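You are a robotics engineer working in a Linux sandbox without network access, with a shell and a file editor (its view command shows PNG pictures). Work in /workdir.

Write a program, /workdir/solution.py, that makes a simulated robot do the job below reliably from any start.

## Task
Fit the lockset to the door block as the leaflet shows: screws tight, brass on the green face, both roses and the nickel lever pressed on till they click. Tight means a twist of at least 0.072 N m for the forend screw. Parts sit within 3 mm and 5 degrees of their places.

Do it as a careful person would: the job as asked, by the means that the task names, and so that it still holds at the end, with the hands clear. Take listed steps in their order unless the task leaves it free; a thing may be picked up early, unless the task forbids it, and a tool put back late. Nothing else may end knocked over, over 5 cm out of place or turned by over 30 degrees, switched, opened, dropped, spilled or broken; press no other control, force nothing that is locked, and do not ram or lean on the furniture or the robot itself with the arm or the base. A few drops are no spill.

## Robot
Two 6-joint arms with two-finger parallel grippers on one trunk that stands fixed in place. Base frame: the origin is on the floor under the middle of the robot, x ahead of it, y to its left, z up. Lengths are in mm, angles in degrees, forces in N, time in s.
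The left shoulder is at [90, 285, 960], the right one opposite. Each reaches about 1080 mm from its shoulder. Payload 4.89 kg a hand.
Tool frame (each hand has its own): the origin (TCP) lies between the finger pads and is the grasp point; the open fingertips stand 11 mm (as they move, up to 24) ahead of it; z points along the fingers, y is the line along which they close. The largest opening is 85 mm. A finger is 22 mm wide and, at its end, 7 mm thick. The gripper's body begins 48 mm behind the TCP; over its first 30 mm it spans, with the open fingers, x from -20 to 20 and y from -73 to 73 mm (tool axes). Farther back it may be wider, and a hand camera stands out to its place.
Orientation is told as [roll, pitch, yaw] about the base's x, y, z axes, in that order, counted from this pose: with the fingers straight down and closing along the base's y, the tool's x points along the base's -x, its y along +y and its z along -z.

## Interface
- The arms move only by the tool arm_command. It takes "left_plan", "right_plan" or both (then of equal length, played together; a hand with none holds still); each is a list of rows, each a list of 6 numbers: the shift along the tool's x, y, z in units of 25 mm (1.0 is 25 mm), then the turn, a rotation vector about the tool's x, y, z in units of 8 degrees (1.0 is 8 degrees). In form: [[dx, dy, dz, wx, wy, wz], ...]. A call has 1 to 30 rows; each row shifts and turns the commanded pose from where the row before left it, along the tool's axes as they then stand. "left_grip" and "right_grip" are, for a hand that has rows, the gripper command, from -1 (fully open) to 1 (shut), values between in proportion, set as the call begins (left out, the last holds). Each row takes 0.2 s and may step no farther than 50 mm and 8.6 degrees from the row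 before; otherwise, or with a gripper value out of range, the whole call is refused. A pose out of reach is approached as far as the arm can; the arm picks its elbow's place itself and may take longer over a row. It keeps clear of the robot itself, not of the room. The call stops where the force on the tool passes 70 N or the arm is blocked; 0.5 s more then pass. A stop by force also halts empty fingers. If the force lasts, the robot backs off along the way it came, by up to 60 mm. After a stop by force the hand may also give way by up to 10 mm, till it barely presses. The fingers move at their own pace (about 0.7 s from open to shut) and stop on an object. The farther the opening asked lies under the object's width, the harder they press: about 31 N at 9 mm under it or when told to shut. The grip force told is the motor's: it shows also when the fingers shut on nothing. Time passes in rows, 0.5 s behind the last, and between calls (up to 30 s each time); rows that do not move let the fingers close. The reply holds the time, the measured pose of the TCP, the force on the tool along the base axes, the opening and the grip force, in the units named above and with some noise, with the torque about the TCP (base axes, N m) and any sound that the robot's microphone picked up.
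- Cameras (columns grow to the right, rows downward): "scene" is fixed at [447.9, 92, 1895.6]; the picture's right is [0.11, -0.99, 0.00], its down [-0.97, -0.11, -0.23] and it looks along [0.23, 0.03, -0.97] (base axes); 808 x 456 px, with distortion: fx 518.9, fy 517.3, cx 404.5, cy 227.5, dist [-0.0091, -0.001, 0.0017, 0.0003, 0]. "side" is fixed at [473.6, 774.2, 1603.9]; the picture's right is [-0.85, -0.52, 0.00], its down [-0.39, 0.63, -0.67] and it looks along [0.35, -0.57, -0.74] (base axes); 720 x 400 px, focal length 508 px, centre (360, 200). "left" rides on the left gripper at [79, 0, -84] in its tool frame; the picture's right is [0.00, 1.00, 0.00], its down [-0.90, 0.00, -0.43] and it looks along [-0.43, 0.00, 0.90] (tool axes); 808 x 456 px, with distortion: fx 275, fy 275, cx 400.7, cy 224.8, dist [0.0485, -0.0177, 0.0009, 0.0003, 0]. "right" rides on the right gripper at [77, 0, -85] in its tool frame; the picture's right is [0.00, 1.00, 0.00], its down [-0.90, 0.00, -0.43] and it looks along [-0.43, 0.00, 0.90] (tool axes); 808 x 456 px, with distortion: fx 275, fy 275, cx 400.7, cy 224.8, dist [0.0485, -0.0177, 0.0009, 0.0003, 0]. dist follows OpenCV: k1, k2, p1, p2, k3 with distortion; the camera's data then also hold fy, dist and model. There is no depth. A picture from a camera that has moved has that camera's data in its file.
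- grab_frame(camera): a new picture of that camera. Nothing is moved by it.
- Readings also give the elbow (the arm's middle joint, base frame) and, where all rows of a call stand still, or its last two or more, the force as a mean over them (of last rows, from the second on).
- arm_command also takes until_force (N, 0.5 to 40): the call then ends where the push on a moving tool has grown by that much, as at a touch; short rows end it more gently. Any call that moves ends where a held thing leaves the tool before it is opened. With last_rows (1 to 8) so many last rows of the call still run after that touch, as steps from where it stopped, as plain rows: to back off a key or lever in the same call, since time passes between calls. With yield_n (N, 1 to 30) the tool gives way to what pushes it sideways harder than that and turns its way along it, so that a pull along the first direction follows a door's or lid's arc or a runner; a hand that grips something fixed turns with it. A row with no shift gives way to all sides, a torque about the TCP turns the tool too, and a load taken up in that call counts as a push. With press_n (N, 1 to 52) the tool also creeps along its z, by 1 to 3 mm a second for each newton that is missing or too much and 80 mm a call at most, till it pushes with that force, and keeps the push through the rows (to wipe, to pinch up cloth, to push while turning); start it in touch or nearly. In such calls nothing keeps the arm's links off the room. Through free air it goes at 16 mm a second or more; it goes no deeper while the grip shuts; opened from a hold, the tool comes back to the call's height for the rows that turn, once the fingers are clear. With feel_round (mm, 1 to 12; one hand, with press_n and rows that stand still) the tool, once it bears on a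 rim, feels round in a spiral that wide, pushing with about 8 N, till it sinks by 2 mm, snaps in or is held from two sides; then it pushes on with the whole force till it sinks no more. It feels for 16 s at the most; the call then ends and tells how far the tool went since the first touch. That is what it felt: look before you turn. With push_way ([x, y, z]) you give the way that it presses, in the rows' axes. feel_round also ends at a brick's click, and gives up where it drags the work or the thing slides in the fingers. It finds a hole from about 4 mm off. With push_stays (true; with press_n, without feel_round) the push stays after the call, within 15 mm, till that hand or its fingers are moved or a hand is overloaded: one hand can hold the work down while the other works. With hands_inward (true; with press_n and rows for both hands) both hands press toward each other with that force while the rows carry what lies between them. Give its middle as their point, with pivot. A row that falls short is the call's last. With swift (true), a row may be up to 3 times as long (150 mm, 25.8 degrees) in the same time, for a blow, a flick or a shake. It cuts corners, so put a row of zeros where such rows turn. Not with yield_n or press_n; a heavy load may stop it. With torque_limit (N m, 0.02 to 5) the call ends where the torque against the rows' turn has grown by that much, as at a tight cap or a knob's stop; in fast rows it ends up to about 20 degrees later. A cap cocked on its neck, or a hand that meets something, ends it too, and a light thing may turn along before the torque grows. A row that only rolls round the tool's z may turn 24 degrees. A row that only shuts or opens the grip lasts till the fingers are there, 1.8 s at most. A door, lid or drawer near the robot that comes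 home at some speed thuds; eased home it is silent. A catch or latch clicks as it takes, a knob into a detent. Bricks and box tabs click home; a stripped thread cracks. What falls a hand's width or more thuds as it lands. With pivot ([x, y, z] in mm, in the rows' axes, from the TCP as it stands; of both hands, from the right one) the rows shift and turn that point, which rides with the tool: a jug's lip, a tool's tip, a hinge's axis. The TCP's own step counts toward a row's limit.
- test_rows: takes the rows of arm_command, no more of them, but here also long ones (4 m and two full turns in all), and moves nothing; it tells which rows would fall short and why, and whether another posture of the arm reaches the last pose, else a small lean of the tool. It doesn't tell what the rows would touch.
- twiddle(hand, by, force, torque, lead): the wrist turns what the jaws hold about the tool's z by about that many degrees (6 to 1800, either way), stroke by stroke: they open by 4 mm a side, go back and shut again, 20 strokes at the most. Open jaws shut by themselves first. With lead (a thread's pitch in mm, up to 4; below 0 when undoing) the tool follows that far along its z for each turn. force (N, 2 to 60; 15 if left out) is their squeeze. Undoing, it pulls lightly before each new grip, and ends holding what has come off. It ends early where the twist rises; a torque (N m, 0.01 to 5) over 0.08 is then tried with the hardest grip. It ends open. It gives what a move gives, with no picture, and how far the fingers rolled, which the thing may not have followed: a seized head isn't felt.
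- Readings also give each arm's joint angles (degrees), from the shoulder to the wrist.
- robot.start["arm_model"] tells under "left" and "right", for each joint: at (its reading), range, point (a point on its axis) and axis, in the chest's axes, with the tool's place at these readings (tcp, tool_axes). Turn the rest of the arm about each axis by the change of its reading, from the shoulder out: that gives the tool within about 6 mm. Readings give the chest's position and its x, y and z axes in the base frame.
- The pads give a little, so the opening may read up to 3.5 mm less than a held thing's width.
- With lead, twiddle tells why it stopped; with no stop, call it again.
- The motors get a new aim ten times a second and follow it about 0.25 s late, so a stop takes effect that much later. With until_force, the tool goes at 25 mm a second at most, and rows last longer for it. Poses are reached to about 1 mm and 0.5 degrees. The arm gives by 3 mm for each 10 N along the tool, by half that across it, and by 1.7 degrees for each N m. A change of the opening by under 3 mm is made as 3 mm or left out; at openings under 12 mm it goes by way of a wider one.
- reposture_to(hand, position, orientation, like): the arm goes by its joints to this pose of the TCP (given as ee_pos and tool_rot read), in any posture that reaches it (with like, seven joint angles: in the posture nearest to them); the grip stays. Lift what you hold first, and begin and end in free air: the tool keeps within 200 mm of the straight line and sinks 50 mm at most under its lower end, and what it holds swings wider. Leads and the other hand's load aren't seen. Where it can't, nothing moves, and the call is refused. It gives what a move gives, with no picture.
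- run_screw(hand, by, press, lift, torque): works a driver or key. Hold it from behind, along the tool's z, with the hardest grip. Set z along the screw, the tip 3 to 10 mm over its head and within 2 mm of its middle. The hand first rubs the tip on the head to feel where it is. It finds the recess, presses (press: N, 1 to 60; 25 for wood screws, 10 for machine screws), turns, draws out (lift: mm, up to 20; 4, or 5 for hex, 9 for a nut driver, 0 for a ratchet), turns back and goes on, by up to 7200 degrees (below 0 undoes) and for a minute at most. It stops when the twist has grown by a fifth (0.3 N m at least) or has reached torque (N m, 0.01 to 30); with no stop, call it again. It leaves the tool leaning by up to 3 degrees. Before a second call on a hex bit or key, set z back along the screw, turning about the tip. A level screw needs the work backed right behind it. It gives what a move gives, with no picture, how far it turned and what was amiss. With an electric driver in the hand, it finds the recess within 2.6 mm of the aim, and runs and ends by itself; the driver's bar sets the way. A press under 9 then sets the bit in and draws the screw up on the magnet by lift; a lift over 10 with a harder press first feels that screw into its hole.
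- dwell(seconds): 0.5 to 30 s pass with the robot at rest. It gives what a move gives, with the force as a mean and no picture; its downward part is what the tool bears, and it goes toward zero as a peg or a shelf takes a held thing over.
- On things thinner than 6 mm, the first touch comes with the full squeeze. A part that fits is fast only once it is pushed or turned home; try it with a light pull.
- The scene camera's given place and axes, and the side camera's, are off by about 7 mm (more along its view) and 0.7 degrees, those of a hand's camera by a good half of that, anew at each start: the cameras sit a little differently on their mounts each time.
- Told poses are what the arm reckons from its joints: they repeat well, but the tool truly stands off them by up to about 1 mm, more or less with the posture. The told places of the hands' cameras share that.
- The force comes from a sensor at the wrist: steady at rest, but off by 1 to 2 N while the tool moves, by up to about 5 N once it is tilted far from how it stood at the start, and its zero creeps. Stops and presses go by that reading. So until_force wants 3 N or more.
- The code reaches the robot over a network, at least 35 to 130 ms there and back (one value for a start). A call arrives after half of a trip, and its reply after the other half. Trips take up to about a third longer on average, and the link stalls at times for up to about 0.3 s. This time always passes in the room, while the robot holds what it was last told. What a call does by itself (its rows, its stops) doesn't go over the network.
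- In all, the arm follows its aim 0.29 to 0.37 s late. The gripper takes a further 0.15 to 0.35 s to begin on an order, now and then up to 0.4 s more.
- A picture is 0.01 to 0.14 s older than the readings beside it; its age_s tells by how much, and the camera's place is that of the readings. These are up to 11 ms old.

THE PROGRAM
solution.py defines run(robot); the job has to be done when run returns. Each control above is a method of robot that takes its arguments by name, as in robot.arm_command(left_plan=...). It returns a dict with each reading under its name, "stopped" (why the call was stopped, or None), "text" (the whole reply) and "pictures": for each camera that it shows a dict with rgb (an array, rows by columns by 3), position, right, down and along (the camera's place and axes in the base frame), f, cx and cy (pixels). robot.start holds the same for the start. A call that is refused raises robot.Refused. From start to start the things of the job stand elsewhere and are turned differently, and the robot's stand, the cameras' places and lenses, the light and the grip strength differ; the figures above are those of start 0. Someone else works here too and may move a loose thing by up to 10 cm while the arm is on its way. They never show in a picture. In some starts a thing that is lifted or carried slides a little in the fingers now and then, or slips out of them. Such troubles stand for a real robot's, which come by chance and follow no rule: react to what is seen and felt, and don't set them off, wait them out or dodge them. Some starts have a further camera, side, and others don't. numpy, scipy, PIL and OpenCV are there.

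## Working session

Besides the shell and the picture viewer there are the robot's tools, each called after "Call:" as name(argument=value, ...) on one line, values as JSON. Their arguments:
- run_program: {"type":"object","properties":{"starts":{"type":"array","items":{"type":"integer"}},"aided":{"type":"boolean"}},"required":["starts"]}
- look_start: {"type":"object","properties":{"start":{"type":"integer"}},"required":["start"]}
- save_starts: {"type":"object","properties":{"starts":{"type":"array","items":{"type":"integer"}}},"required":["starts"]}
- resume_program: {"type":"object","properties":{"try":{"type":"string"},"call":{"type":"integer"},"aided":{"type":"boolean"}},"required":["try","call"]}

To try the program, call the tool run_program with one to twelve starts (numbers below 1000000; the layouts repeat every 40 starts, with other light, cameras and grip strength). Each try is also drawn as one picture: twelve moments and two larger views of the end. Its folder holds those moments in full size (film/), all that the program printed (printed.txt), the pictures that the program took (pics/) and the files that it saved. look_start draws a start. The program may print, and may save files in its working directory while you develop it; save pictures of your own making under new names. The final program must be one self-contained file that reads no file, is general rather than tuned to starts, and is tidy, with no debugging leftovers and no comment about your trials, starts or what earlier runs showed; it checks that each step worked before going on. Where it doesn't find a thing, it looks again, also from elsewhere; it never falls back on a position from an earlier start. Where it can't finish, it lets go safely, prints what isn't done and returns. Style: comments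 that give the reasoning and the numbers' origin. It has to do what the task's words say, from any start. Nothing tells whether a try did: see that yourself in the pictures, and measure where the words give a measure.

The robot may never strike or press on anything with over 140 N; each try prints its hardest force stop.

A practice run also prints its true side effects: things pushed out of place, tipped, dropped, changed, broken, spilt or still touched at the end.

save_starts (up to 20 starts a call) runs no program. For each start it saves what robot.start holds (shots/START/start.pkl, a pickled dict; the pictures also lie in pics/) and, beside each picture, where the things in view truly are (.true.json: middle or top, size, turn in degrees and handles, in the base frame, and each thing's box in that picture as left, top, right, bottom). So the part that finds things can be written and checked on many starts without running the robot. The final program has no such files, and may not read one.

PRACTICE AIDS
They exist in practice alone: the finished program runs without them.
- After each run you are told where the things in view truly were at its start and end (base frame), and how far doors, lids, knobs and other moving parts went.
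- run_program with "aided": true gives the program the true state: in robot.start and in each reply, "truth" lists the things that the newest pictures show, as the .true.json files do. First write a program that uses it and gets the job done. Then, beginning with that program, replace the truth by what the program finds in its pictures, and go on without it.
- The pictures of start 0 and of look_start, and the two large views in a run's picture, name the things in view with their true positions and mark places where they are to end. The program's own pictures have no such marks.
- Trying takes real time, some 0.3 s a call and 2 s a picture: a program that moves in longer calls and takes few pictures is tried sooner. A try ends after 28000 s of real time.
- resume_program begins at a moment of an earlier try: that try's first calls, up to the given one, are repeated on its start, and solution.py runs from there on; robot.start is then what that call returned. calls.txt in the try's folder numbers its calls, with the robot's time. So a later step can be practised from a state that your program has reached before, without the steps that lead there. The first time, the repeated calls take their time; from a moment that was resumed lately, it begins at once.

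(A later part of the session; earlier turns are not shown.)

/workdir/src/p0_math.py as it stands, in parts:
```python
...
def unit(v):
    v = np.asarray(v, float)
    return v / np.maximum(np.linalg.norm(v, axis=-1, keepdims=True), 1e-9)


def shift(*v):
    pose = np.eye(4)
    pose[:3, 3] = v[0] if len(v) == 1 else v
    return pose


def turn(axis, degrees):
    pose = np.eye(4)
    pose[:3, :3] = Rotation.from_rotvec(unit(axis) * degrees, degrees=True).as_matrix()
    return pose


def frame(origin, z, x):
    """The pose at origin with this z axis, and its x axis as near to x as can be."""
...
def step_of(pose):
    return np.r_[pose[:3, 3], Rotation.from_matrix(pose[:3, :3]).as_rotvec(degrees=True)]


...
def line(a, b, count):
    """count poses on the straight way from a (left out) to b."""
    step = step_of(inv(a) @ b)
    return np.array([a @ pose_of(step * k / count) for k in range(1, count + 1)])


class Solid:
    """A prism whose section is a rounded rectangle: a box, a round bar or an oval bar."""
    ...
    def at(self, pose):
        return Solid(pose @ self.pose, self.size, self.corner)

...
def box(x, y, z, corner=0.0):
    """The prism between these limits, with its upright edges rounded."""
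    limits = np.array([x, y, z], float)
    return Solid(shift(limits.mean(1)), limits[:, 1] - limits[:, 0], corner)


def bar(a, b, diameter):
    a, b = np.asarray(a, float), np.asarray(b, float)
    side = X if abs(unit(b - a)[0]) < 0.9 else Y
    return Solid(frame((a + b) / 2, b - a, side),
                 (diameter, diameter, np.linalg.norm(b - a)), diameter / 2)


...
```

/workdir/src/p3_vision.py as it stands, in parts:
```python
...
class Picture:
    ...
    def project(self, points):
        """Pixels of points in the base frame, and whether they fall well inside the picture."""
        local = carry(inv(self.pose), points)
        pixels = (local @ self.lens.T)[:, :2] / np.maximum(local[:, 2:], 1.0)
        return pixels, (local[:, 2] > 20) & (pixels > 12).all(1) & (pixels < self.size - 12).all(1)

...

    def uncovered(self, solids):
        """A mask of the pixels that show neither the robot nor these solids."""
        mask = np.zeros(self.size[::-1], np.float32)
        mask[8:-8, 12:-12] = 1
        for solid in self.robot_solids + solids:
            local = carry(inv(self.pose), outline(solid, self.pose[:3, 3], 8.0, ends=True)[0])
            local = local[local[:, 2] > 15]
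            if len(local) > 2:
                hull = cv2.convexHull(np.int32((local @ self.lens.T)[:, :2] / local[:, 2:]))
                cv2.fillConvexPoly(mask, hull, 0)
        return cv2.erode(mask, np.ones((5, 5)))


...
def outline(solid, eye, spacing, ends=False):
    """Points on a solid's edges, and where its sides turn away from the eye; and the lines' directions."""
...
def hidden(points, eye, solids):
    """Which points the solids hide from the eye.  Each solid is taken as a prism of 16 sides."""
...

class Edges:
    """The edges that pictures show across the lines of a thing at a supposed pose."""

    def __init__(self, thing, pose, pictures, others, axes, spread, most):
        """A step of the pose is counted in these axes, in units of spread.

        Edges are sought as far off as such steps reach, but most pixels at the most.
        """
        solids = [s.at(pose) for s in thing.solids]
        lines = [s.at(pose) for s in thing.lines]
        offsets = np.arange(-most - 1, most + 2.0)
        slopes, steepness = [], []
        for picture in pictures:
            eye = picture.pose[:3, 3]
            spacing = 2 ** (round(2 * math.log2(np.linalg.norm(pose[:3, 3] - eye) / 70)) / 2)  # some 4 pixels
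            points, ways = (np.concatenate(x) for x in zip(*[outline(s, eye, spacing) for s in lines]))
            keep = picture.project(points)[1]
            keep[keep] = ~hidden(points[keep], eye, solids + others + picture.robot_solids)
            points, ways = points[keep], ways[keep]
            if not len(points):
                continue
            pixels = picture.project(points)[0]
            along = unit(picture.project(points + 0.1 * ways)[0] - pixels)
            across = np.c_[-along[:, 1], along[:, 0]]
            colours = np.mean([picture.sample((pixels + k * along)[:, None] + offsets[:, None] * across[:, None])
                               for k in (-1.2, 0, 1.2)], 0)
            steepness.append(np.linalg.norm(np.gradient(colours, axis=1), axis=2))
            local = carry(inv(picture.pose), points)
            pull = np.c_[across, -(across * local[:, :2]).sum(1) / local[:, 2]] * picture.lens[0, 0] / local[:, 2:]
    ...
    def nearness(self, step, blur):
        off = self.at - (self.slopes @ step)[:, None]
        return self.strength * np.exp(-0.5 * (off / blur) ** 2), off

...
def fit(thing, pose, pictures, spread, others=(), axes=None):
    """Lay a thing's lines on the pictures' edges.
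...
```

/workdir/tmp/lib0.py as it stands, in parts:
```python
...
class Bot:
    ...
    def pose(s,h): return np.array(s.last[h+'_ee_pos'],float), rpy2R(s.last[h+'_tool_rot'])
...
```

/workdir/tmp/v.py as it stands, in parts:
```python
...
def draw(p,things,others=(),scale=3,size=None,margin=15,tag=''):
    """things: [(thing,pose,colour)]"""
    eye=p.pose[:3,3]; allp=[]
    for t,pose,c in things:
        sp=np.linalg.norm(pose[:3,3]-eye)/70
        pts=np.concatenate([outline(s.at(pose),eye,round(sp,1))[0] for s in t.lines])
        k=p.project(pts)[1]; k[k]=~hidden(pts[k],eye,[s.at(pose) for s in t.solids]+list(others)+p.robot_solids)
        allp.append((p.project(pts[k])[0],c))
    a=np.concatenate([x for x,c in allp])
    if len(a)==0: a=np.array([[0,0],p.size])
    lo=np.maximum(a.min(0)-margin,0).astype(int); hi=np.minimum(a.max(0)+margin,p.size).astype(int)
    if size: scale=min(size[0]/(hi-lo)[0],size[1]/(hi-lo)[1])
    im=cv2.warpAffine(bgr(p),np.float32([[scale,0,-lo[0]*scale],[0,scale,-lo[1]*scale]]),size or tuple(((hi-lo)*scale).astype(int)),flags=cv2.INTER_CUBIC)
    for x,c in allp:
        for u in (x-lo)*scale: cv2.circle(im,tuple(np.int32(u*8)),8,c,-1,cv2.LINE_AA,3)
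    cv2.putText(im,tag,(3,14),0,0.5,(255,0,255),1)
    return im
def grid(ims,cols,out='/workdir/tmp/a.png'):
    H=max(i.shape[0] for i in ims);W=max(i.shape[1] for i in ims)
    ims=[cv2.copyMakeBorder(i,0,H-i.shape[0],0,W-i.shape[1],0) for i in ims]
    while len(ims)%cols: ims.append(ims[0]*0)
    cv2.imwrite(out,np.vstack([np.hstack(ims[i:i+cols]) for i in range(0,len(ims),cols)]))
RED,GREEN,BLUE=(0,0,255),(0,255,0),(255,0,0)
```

View /workdir/tmp/a.png

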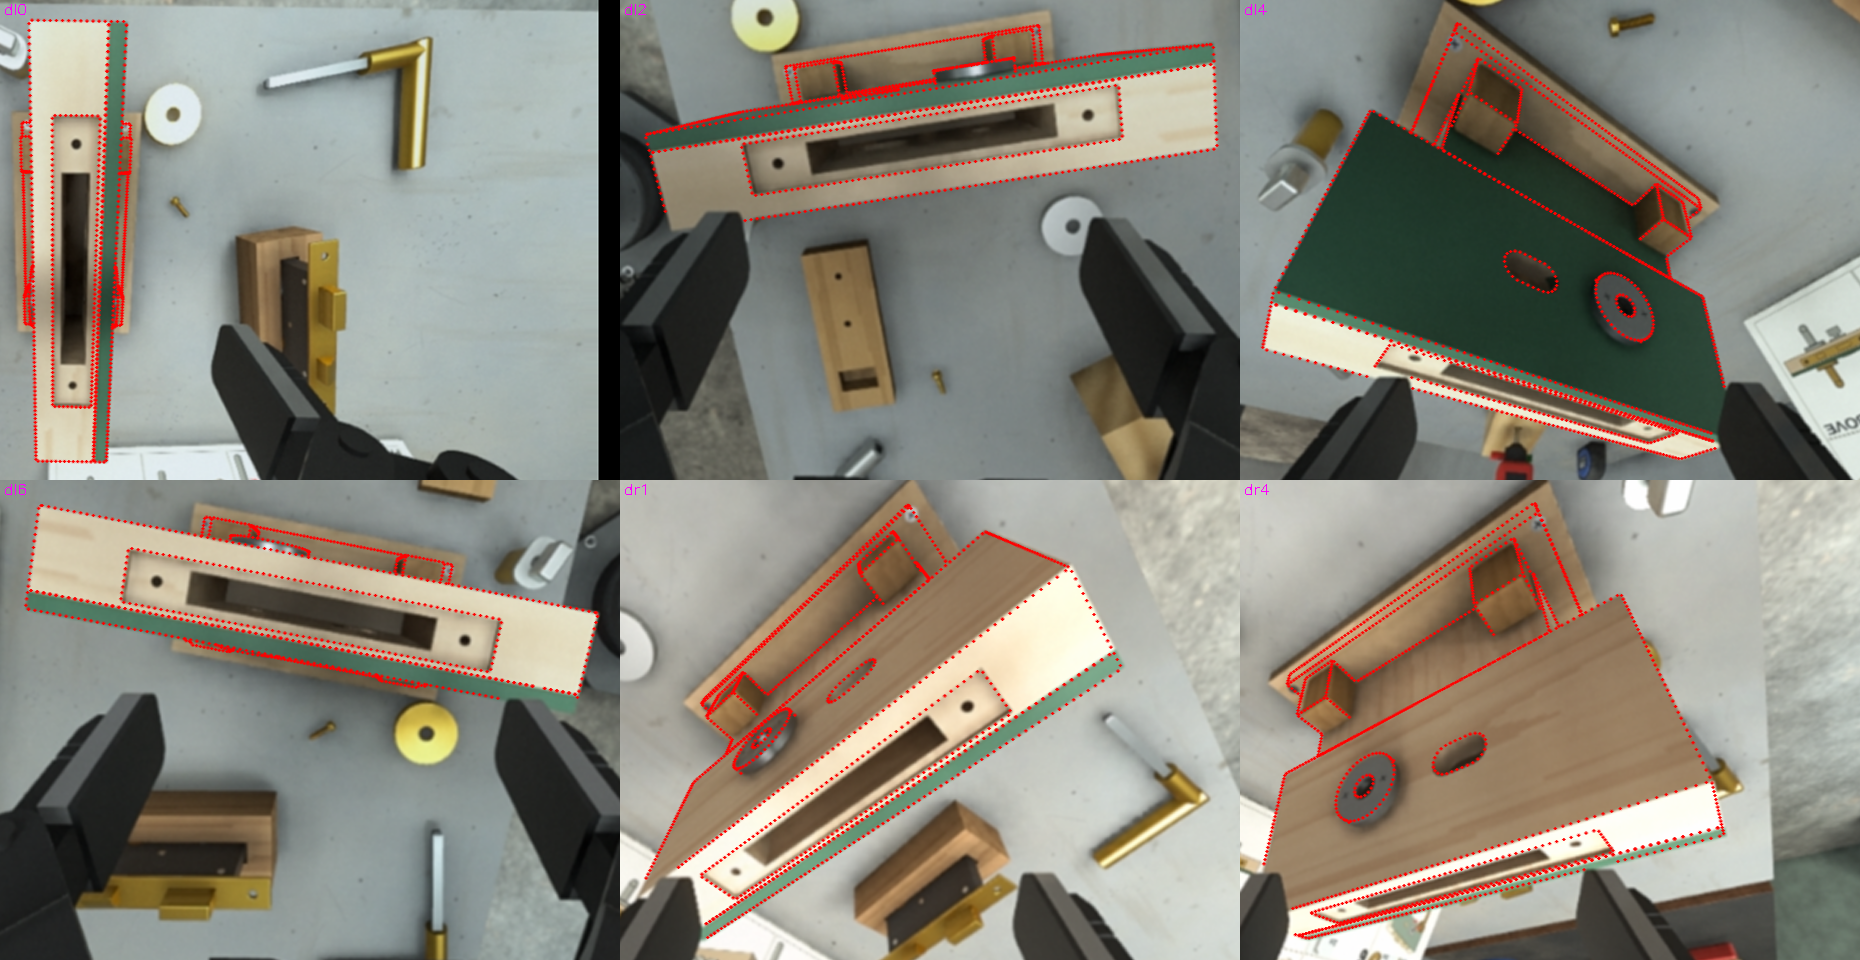

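```bash
cd /workdir && python - <<'E'
s=open('src/p3_vision.py').read()
old=s[s.index("        solids = [s.at(pose) for s in thing.solids]\n"):s.index("            if not len(points):\n")]
new='''        offsets = np.arange(-most - 1, most + 2.0)
        slopes, steepness = [], []
        for picture in pictures:
            points, ways = picture.lines(thing, pose, others)
'''
s=s.replace(old,new)
s=s.replace('''    def uncovered(self, solids):''','''    def lines(self, thing, pose, others):
        """Points, some 4 pixels apart, on those lines of a thing that are in sight; and their directions."""
        eye = self.pose[:3, 3]
        spacing = 2 ** (round(2 * math.log2(np.linalg.norm(pose[:3, 3] - eye) / 70)) / 2)
        points, ways = visible(thing, pose, eye, spacing)
        keep = self.project(points)[1]
        keep[keep] = ~hidden(points[keep], eye, others + self.robot_solids)
        return points[keep], ways[keep]

    def uncovered(self, solids):''')
s=s.replace('''class Edges:''','''def visible(thing, pose, eye, spacing):
    """Points on those lines of a thing that it does not hide itself, and their directions."""
    solids = [s.at(pose) for s in thing.solids]
    lines = [(*outline(s, eye, spacing), 0 * Z) for s in solids]
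    for mark in (m.at(pose) for m in thing.marks):
        if unit(eye - mark.pose[:3, 3]) @ mark.pose[:3, 2] > 0.25:
            lines.append((*outline(mark, eye, spacing), 4 * mark.pose[:3, 2]))  # it may lie in a recess
    keep = ~hidden(np.concatenate([points + lift for points, _, lift in lines]), eye, solids)
    return [np.concatenate([line[k] for line in lines])[keep] for k in (0, 1)]


class Edges:''')
open('src/p3_vision.py','w').write(s)
s=open('tmp/v.py').read()
a=s.index("        sp=np.linalg.norm(pose"); b=s.index("        allp.append")
s=s[:a]+"        pts=p.lines(t,pose,list(others))[0]; k=slice(None)\n"+s[b:]
s+='''
class T_:
    def __init__(s,solids,marks=()): s.solids=solids; s.marks=list(marks)
def refine(make,par,groups,rounds=3,rng=1.5,spread=(.5,.5,.5,.2,.2,.2),others=()):
    """groups: [[pose,pictures]]"""
    par=dict(par)
    def sc(q,blur):
        t=make(**q); v=np.concatenate([Edges(t,P,ps,list(others),P,np.ones(6),5).nearness(np.zeros(6),blur)[0].max(1) for P,ps in groups]); return v.mean()
    for r in range(rounds):
        for g in groups: g[0]=fit(make(**par),g[0],g[1],spread,others).pose
        for k in par:
            c=np.linspace(-1,1,7)*rng/2**r; v=np.array([sc({**par,k:par[k]+d},0.9) for d in c]); i=v.argmax()
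            w=np.clip(v-(v.max()-0.4*(v.max()-v.min()+1e-9)),0,None); par[k]=round(float(par[k]+(w*c).sum()/w.sum()),2)
        print(round(sc(par,0.9),3),par)
    return par
'''
open('tmp/v.py','w').write(s)
E
cat > tmp/t3.py <<'E'
from v import *
def mark(c,n,size,corner=0): return Solid(frame(c,n,X),(*size,0),corner)
def make(L=120,F=22,H=110,l=85,bx=110,by=60,bz=168,c0=56,c1=84,cy=46,cz=130,pd=43,ph=7,sx=30,sz=57,ox=27.5,ol=31,ow=19,rl=80.5,rw=11.5,ml=54.5,mw=7,rz=3.5,hx=68,g=14,hd=14,pil=4.8):
    S=np.array([sx,0,-sz]); O=np.array([-ox,0,-sz])
    sol=[box((-L,L),(-F,F),(-H,0)),box((-l,l),(-F,F),(-bz,-H)),box((-bx,bx),(-by,by),(-180,-bz)),box((c0,c1),(-cy,cy),(-bz,-cz)),box((-c1,-c0),(-cy,cy),(-bz,-cz)),bar(S-(F+ph)*Y,S+(F+ph)*Y,pd)]
    m=[mark((0,0,0),Z,(2*rl,2*rw)),mark((0,g,0),Z,(2*L,0)),mark((0,0,-rz),Z,(2*ml,2*mw))]+[mark((x,0,-rz),Z,(pil,pil),pil/2) for x in (hx,-hx)]
    for s in (-1,1): m+=[mark(O+s*F*Y,s*Y,(ol,ow),ow/2),mark(S+s*(F+ph)*Y,s*Y,(hd,hd),hd/2)]
    return T_(sol,m)
import inspect
par={k:v.default for k,v in inspect.signature(make).parameters.items()}
G=[[shift(770.7,130.6,900),[old('008/'+n)]] for n in ['dl0','dl2','dl3','dl4','dl5','dl6','dl7','dr1','dr2','dr3','dr4','dr5']]
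p2=refine(lambda **q: make(**q),{k:par[k] for k in ('bx','by','bz')},G,2,6)
par.update(p2); del par['L']
par=refine(make,par,G,2,1.5)
grid([draw(g[1][0],[(make(**par),g[0],RED)],size=(620,480)) for g in G[1::2]],3)
for g in G: print(step_of(g[0]))
E
cd tmp && time python t3.py
```

```text
0.789 {'bx': 110.0, 'by': 60.0, 'bz': 168.9}
0.791 {'bx': 109.86, 'by': 60.0, 'bz': 168.95}
0.828 {'F': 22.12, 'H': 110.66, 'l': 84.96, 'bx': 109.9, 'by': 60.05, 'bz': 168.93, 'c0': 55.51, 'c1': 82.67, 'cy': 45.1, 'cz': 131.01, 'pd': 42.54, 'ph': 6.41, 'sx': 30.04, 'sz': 56.92, 'ox': 27.01, 'ol': 31.11, 'ow': 18.18, 'rl': 80.4, 'rw': 11.4, 'ml': 54.24, 'mw': 7.21, 'rz': 3.28, 'hx': 68.02, 'g': 14.11, 'hd': 13.16, 'pil': 4.26}
0.834 {'F': 22.16, 'H': 111.41, 'l': 84.94, 'bx': 109.92, 'by': 60.04, 'bz': 168.9, 'c0': 55.39, 'c1': 82.43, 'cy': 44.95, 'cz': 131.25, 'pd': 43.01, 'ph': 6.3, 'sx': 30.1, 'sz': 56.85, 'ox': 27.0, 'ol': 31.25, 'ow': 18.13, 'rl': 80.41, 'rw': 11.43, 'ml': 54.19, 'mw': 7.15, 'rz': 3.23, 'hx': 68.0, 'g': 14.1, 'hd': 13.02, 'pil': 4.27}
[770.73 130.82 899.81  -0.02  -0.18  -0.  ]
[770.88 131.03 899.95   0.01   0.03   0.01]
[770.63 130.88 899.9   -0.29  -0.1    0.06]
[770.8  130.67 899.9   -0.18  -0.1    0.06]
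[770.85 130.72 899.86   0.04  -0.06  -0.01]
[770.57 130.92 899.92  -0.01  -0.02   0.01]
[771.04 130.98 898.98  -0.02  -0.15  -0.02]
[770.01 130.04 900.73   0.25  -0.15   0.13]
[770.48 130.5  900.69   0.08  -0.18   0.2 ]
[770.18 130.68 900.44   0.01  -0.19   0.19]
[770.3  130.67 900.89   0.08  -0.13   0.17]
[770.06 130.48 900.74  -0.1   -0.17   0.19]
real	0m36.484s
user	0m39.365s
sys	0m0.191s
```

View /workdir/tmp/a.png

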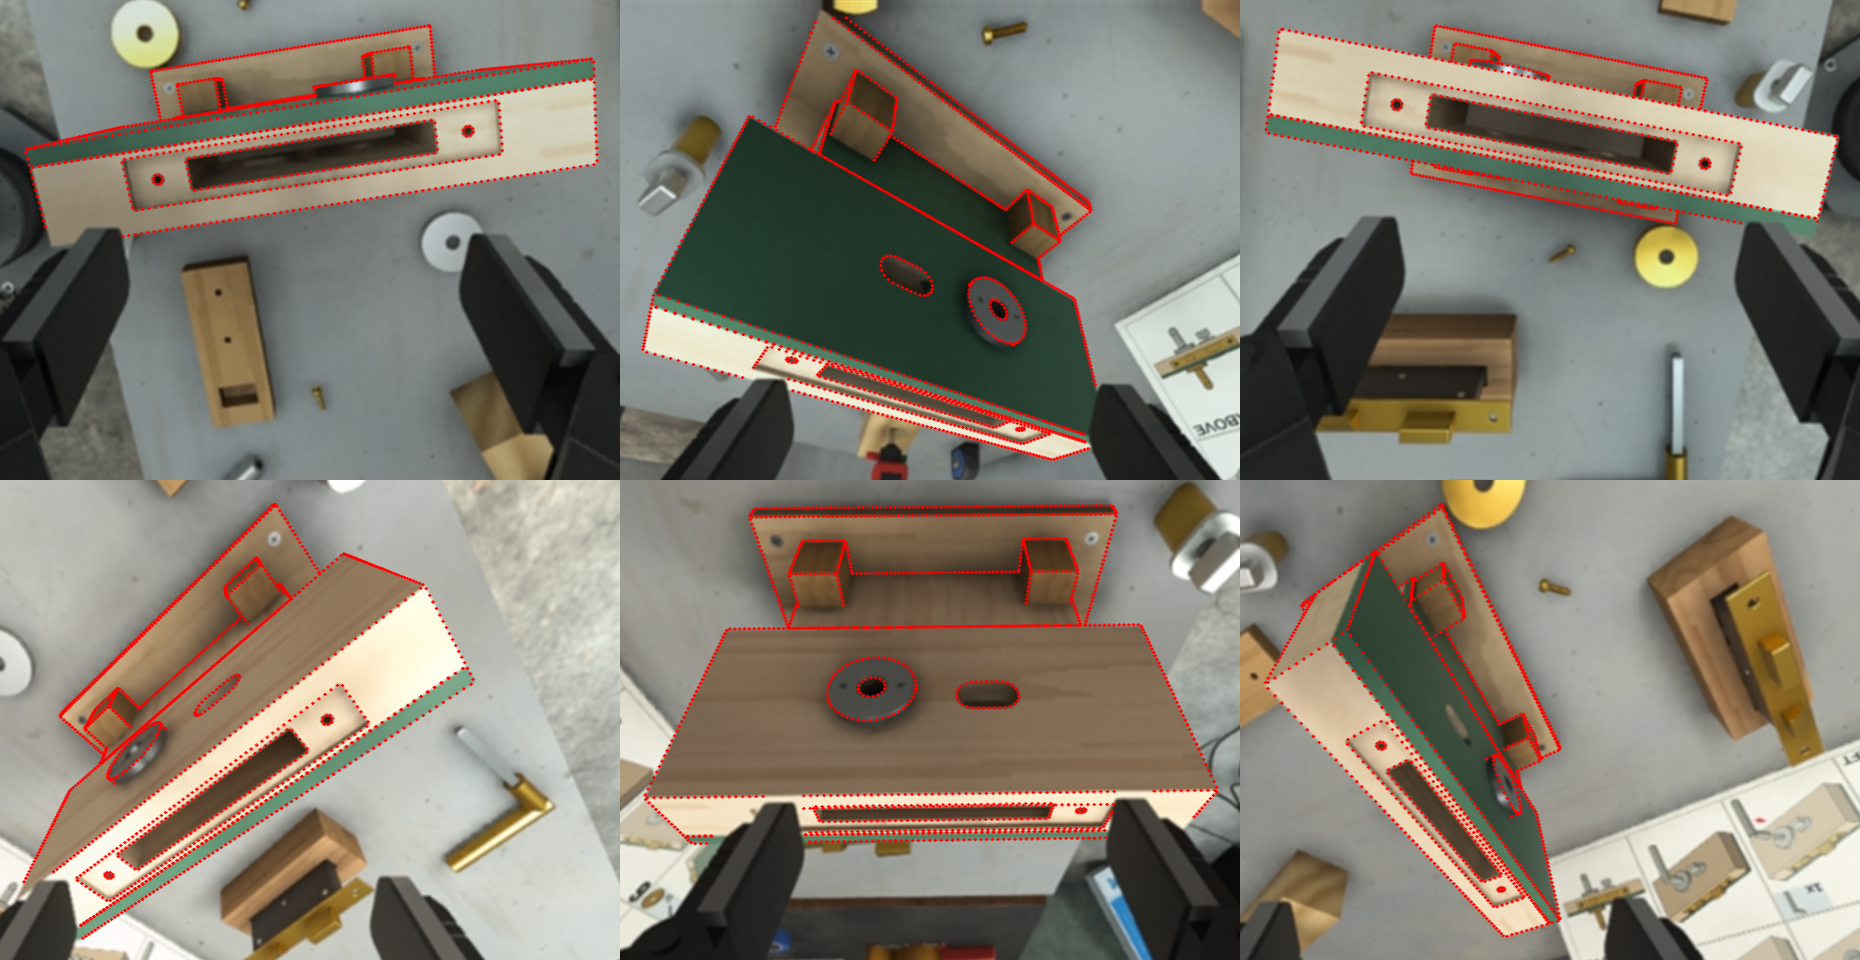

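```bash
cd /workdir/tmp && cat > t4.py <<'E'
from v import *
import inspect
def mark(c,n,size,corner=0): return Solid(frame(c,n,X if abs(n[0])<0.9 else Y),(*size,0),corner)
def defaults(f): return {k:v.default for k,v in inspect.signature(f).parameters.items()}
def door(F=22.1,H=112,bz=169,cz=131,pd=43,ph=6.3,sx=30,sz=57,ox=27,ol=31.2,ow=18.1):
    L=120;l=85;bx=110;by=60;c0=55.5;c1=82.5;cy=45;rl=80.4;rw=11.4;ml=54.3;mw=7.1;rz=3.2;hx=68;g=14.1;hd=13;pil=4.3
    S=np.array([sx,0,-sz]); O=np.array([-ox,0,-sz])
    sol=[box((-L,L),(-F,F),(-H,0)),box((-l,l),(-F,F),(-bz,-H)),box((-bx,bx),(-by,by),(-180,-bz)),box((c0,c1),(-cy,cy),(-bz,-cz)),box((-c1,-c0),(-cy,cy),(-bz,-cz)),bar(S-(F+ph)*Y,S+(F+ph)*Y,pd)]
    m=[mark((0,0,0),Z,(2*rl,2*rw)),mark((0,g,0),Z,(2*L,0)),mark((0,0,-rz),Z,(2*ml,2*mw))]+[mark((x,0,-rz),Z,(pil,pil),pil/2) for x in (hx,-hx)]
    for s in (-1,1): m+=[mark(O+s*F*Y,s*Y,(ol,ow),ow/2),mark(S+s*(F+ph)*Y,s*Y,(hd,hd),hd/2)]
    return T_(sol,m)
def lock(L=80,W=11,t=3,cl=54,cw=6.5,d0=44,d1=12,dw=5,dh=18,l0=20,l1=40,lw=5,lh=11,hd=5.7,bl=75,bw=30,bh=44):
    return T_([box((-L,L),(-W,W),(-t,0)),box((-cl,cl),(-cw,cw),(-78.5,-t)),box((-d0,-d1),(-dw,dw),(0,dh)),box((l0,l1),(-lw,lw),(0,lh)),box((-bl,bl),(-bw,bw),(-90.8,bh-90.8))],[mark((x,0,0),Z,(hd,hd),hd/2) for x in (68,-68)])
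def lever(L=100.5,e=9.5,d=19,nd=18,h=46,sl=86.5,sw=4,brass=True):
    return T_([bar((-e,0,h),(L,0,h),d),bar((0,0,0),(0,0,h),nd)]+[box((-sw,sw),(-sw,sw),(-sl,0))]*brass)
def cyl(bl=15,bw=8.75,fl=19,fw=12.7,ft=3,kl=13,kw=5,k0=10,k1=28,nd=10):
    return T_([box((-bl,bl),(-bw,bw),(-46,0),bw),box((-fl,fl),(-fw,fw),(0,ft),fw),box((-kl,kl),(-kw,kw),(k0,k1)),bar((0,0,ft),(0,0,k0),nd)])
def rose(d=52,h=10,hd=13): return T_([bar((0,0,0),(0,0,h),d)],[mark((0,0,h),Z,(hd,hd),hd/2)])
def screw(d=8.8,h=4,L=24,sd=4.2): return T_([bar((0,0,-h),(0,0,0),d),bar((0,0,-L),(0,0,-h),sd)])
def lever_pose(c,yaw,brass):
    hx=turn(Z,yaw)[:3,0]; oz=turn(Z,yaw+(90 if brass else -90))[:3,0]
    return frame([c[0],c[1],729.4],oz,hx)@shift(-45.5,0,15.5 if brass else -27.75)
if __name__=='__main__':
    O=lambda s:[old('008/'+n) for n in s.split()]
    D=shift(770.7,130.6,900); oth=[s.at(D) for s in door().solids]
    ims=[]
    def go(make,pose,ps,spread,rng=1.5,fix=(),others=oth):
        par={k:v for k,v in defaults(make).items() if k not in fix and k!='brass'}
        pose=fit(make(),pose,ps,spread,others,axes=shift(pose[:3,3])).pose
        G=[[pose,[p]] for p in ps]
        par=refine(make,par,G,3,rng,spread=(.5,.5,.5,.3,.3,.3),others=others); print(step_of(pose))
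        ims.extend(draw(g[1][0],[(make(**par),g[0],RED)],others,size=(470,330)) for g in G[:2])
    go(door,D,O('dl4 dr3 dr4 dr5 dr1 dl5'),(1,1,1,.2,.2,.2),3,others=())
    go(lock,shift(842,338,810.8)@turn(Z,11),O('ll0 ll1 ll2 ll3 dl0 dl6 dr5'),(3,3,.5,.1,.1,2))
    go(lambda L=100.5,e=9.5,d=19,nd=18,h=46,sl=86.5,sw=4:lever(L,e,d,nd,h,sl,sw),lever_pose((664,379),12,1),O('bl0 bl1 bl2 bl3 bl4 bl5'),(3,3,.5,1,1,2))
    go(lambda L=100.5,e=9.5,d=19,nd=18,h=46:lever(L,e,d,nd,h,brass=False),lever_pose((690,-228),-52,0),O('nl2 nl3 nl4 nl5 nl6 nl1'),(3,3,.5,1,1,2))
    go(cyl,shift(620,72,766)@turn(Z,247),O('cy0 cy1 cy2 cy3 dl4 dr3'),(3,3,.5,.1,.1,3))
    go(rose,shift(661,219,720),O('dl0 dl2 dl6 dl5 bl0 dl1'),(3,3,.5,.1,.1,.1))
    grid(ims,4)
E
time python t4.py
```

```text
0.807 {'F': 22.13, 'H': 111.45, 'bz': 168.98, 'cz': 131.47, 'pd': 43.2, 'ph': 6.41, 'sx': 30.17, 'sz': 56.76, 'ox': 27.02, 'ol': 31.24, 'ow': 18.0}
0.811 {'F': 22.17, 'H': 112.08, 'bz': 168.91, 'cz': 131.44, 'pd': 43.21, 'ph': 6.36, 'sx': 30.09, 'sz': 56.81, 'ox': 26.97, 'ol': 31.21, 'ow': 17.96}
0.811 {'F': 22.17, 'H': 112.1, 'bz': 168.93, 'cz': 131.41, 'pd': 43.23, 'ph': 6.38, 'sx': 30.09, 'sz': 56.87, 'ox': 26.96, 'ol': 31.22, 'ow': 18.01}
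[770.34 130.58 900.42   0.04  -0.16   0.09]
0.811 {'L': 79.95, 'W': 10.8, 't': 2.15, 'cl': 54.12, 'cw': 6.53, 'd0': 43.87, 'd1': 12.17, 'dw': 4.64, 'dh': 18.02, 'l0': 20.39, 'l1': 39.66, 'lw': 5.73, 'lh': 12.38, 'hd': 5.28, 'bl': 74.9, 'bw': 29.94, 'bh': 43.61}
0.82 {'L': 79.95, 'W': 10.87, 't': 1.91, 'cl': 54.03, 'cw': 6.56, 'd0': 43.88, 'd1': 11.93, 'dw': 4.6, 'dh': 18.03, 'l0': 20.28, 'l1': 39.55, 'lw': 5.86, 'lh': 12.63, 'hd': 5.29, 'bl': 74.99, 'bw': 29.92, 'bh': 43.62}
0.823 {'L': 79.94, 'W': 10.94, 't': 1.86, 'cl': 54.02, 'cw': 6.6, 'd0': 43.88, 'd1': 11.91, 'dw': 4.56, 'dh': 18.07, 'l0': 20.25, 'l1': 39.54, 'lw': 5.86, 'lh': 12.61, 'hd': 5.27, 'bl': 75.02, 'bw': 29.89, 'bh': 43.64}
[842.8  339.35 810.62   0.02   0.02  10.63]
0.811 {'L': 99.69, 'e': 8.3, 'd': 18.41, 'nd': 17.82, 'h': 46.1, 'sl': 85.87, 'sw': 4.14}
0.831 {'L': 99.58, 'e': 8.3, 'd': 18.37, 'nd': 17.9, 'h': 46.11, 'sl': 86.09, 'sw': 4.11}
0.833 {'L': 99.46, 'e': 8.35, 'd': 18.36, 'nd': 17.86, 'h': 46.11, 'sl': 86.17, 'sw': 4.07}
[617.39 385.36 728.95 -89.39  -8.7    9.71]
0.696 {'L': 99.73, 'e': 8.86, 'd': 18.96, 'nd': 18.69, 'h': 46.02}
0.72 {'L': 99.42, 'e': 8.26, 'd': 18.96, 'nd': 18.69, 'h': 46.02}
0.728 {'L': 99.24, 'e': 8.01, 'd': 18.95, 'nd': 18.8, 'h': 46.03}
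[ 684.09 -175.23  729.5    83.57  -40.39  -40.39]
0.706 {'bl': 14.78, 'bw': 8.39, 'fl': 19.4, 'fw': 12.73, 'ft': 3.42, 'kl': 12.98, 'kw': 4.92, 'k0': 10.41, 'k1': 27.03, 'nd': 10.46}
0.736 {'bl': 14.79, 'bw': 8.26, 'fl': 19.38, 'fw': 12.69, 'ft': 3.63, 'kl': 13.0, 'kw': 5.02, 'k0': 10.83, 'k1': 26.54, 'nd': 10.64}
0.746 {'bl': 14.8, 'bw': 8.22, 'fl': 19.41, 'fw': 12.65, 'ft': 3.75, 'kl': 12.93, 'kw': 5.1, 'k0': 11.12, 'k1': 26.32, 'nd': 10.76}
[ 620.69   72.07  766.42    0.12    0.05 -113.31]
0.874 {'d': 51.51, 'h': 9.8, 'hd': 12.16}
0.88 {'d': 51.51, 'h': 9.7, 'hd': 12.05}
0.881 {'d': 51.52, 'h': 9.6, 'hd': 12.03}
[661.67 219.79 719.49   0.03   0.     0.  ]
real	0m27.259s
user	0m32.331s
sys	0m0.148s
```

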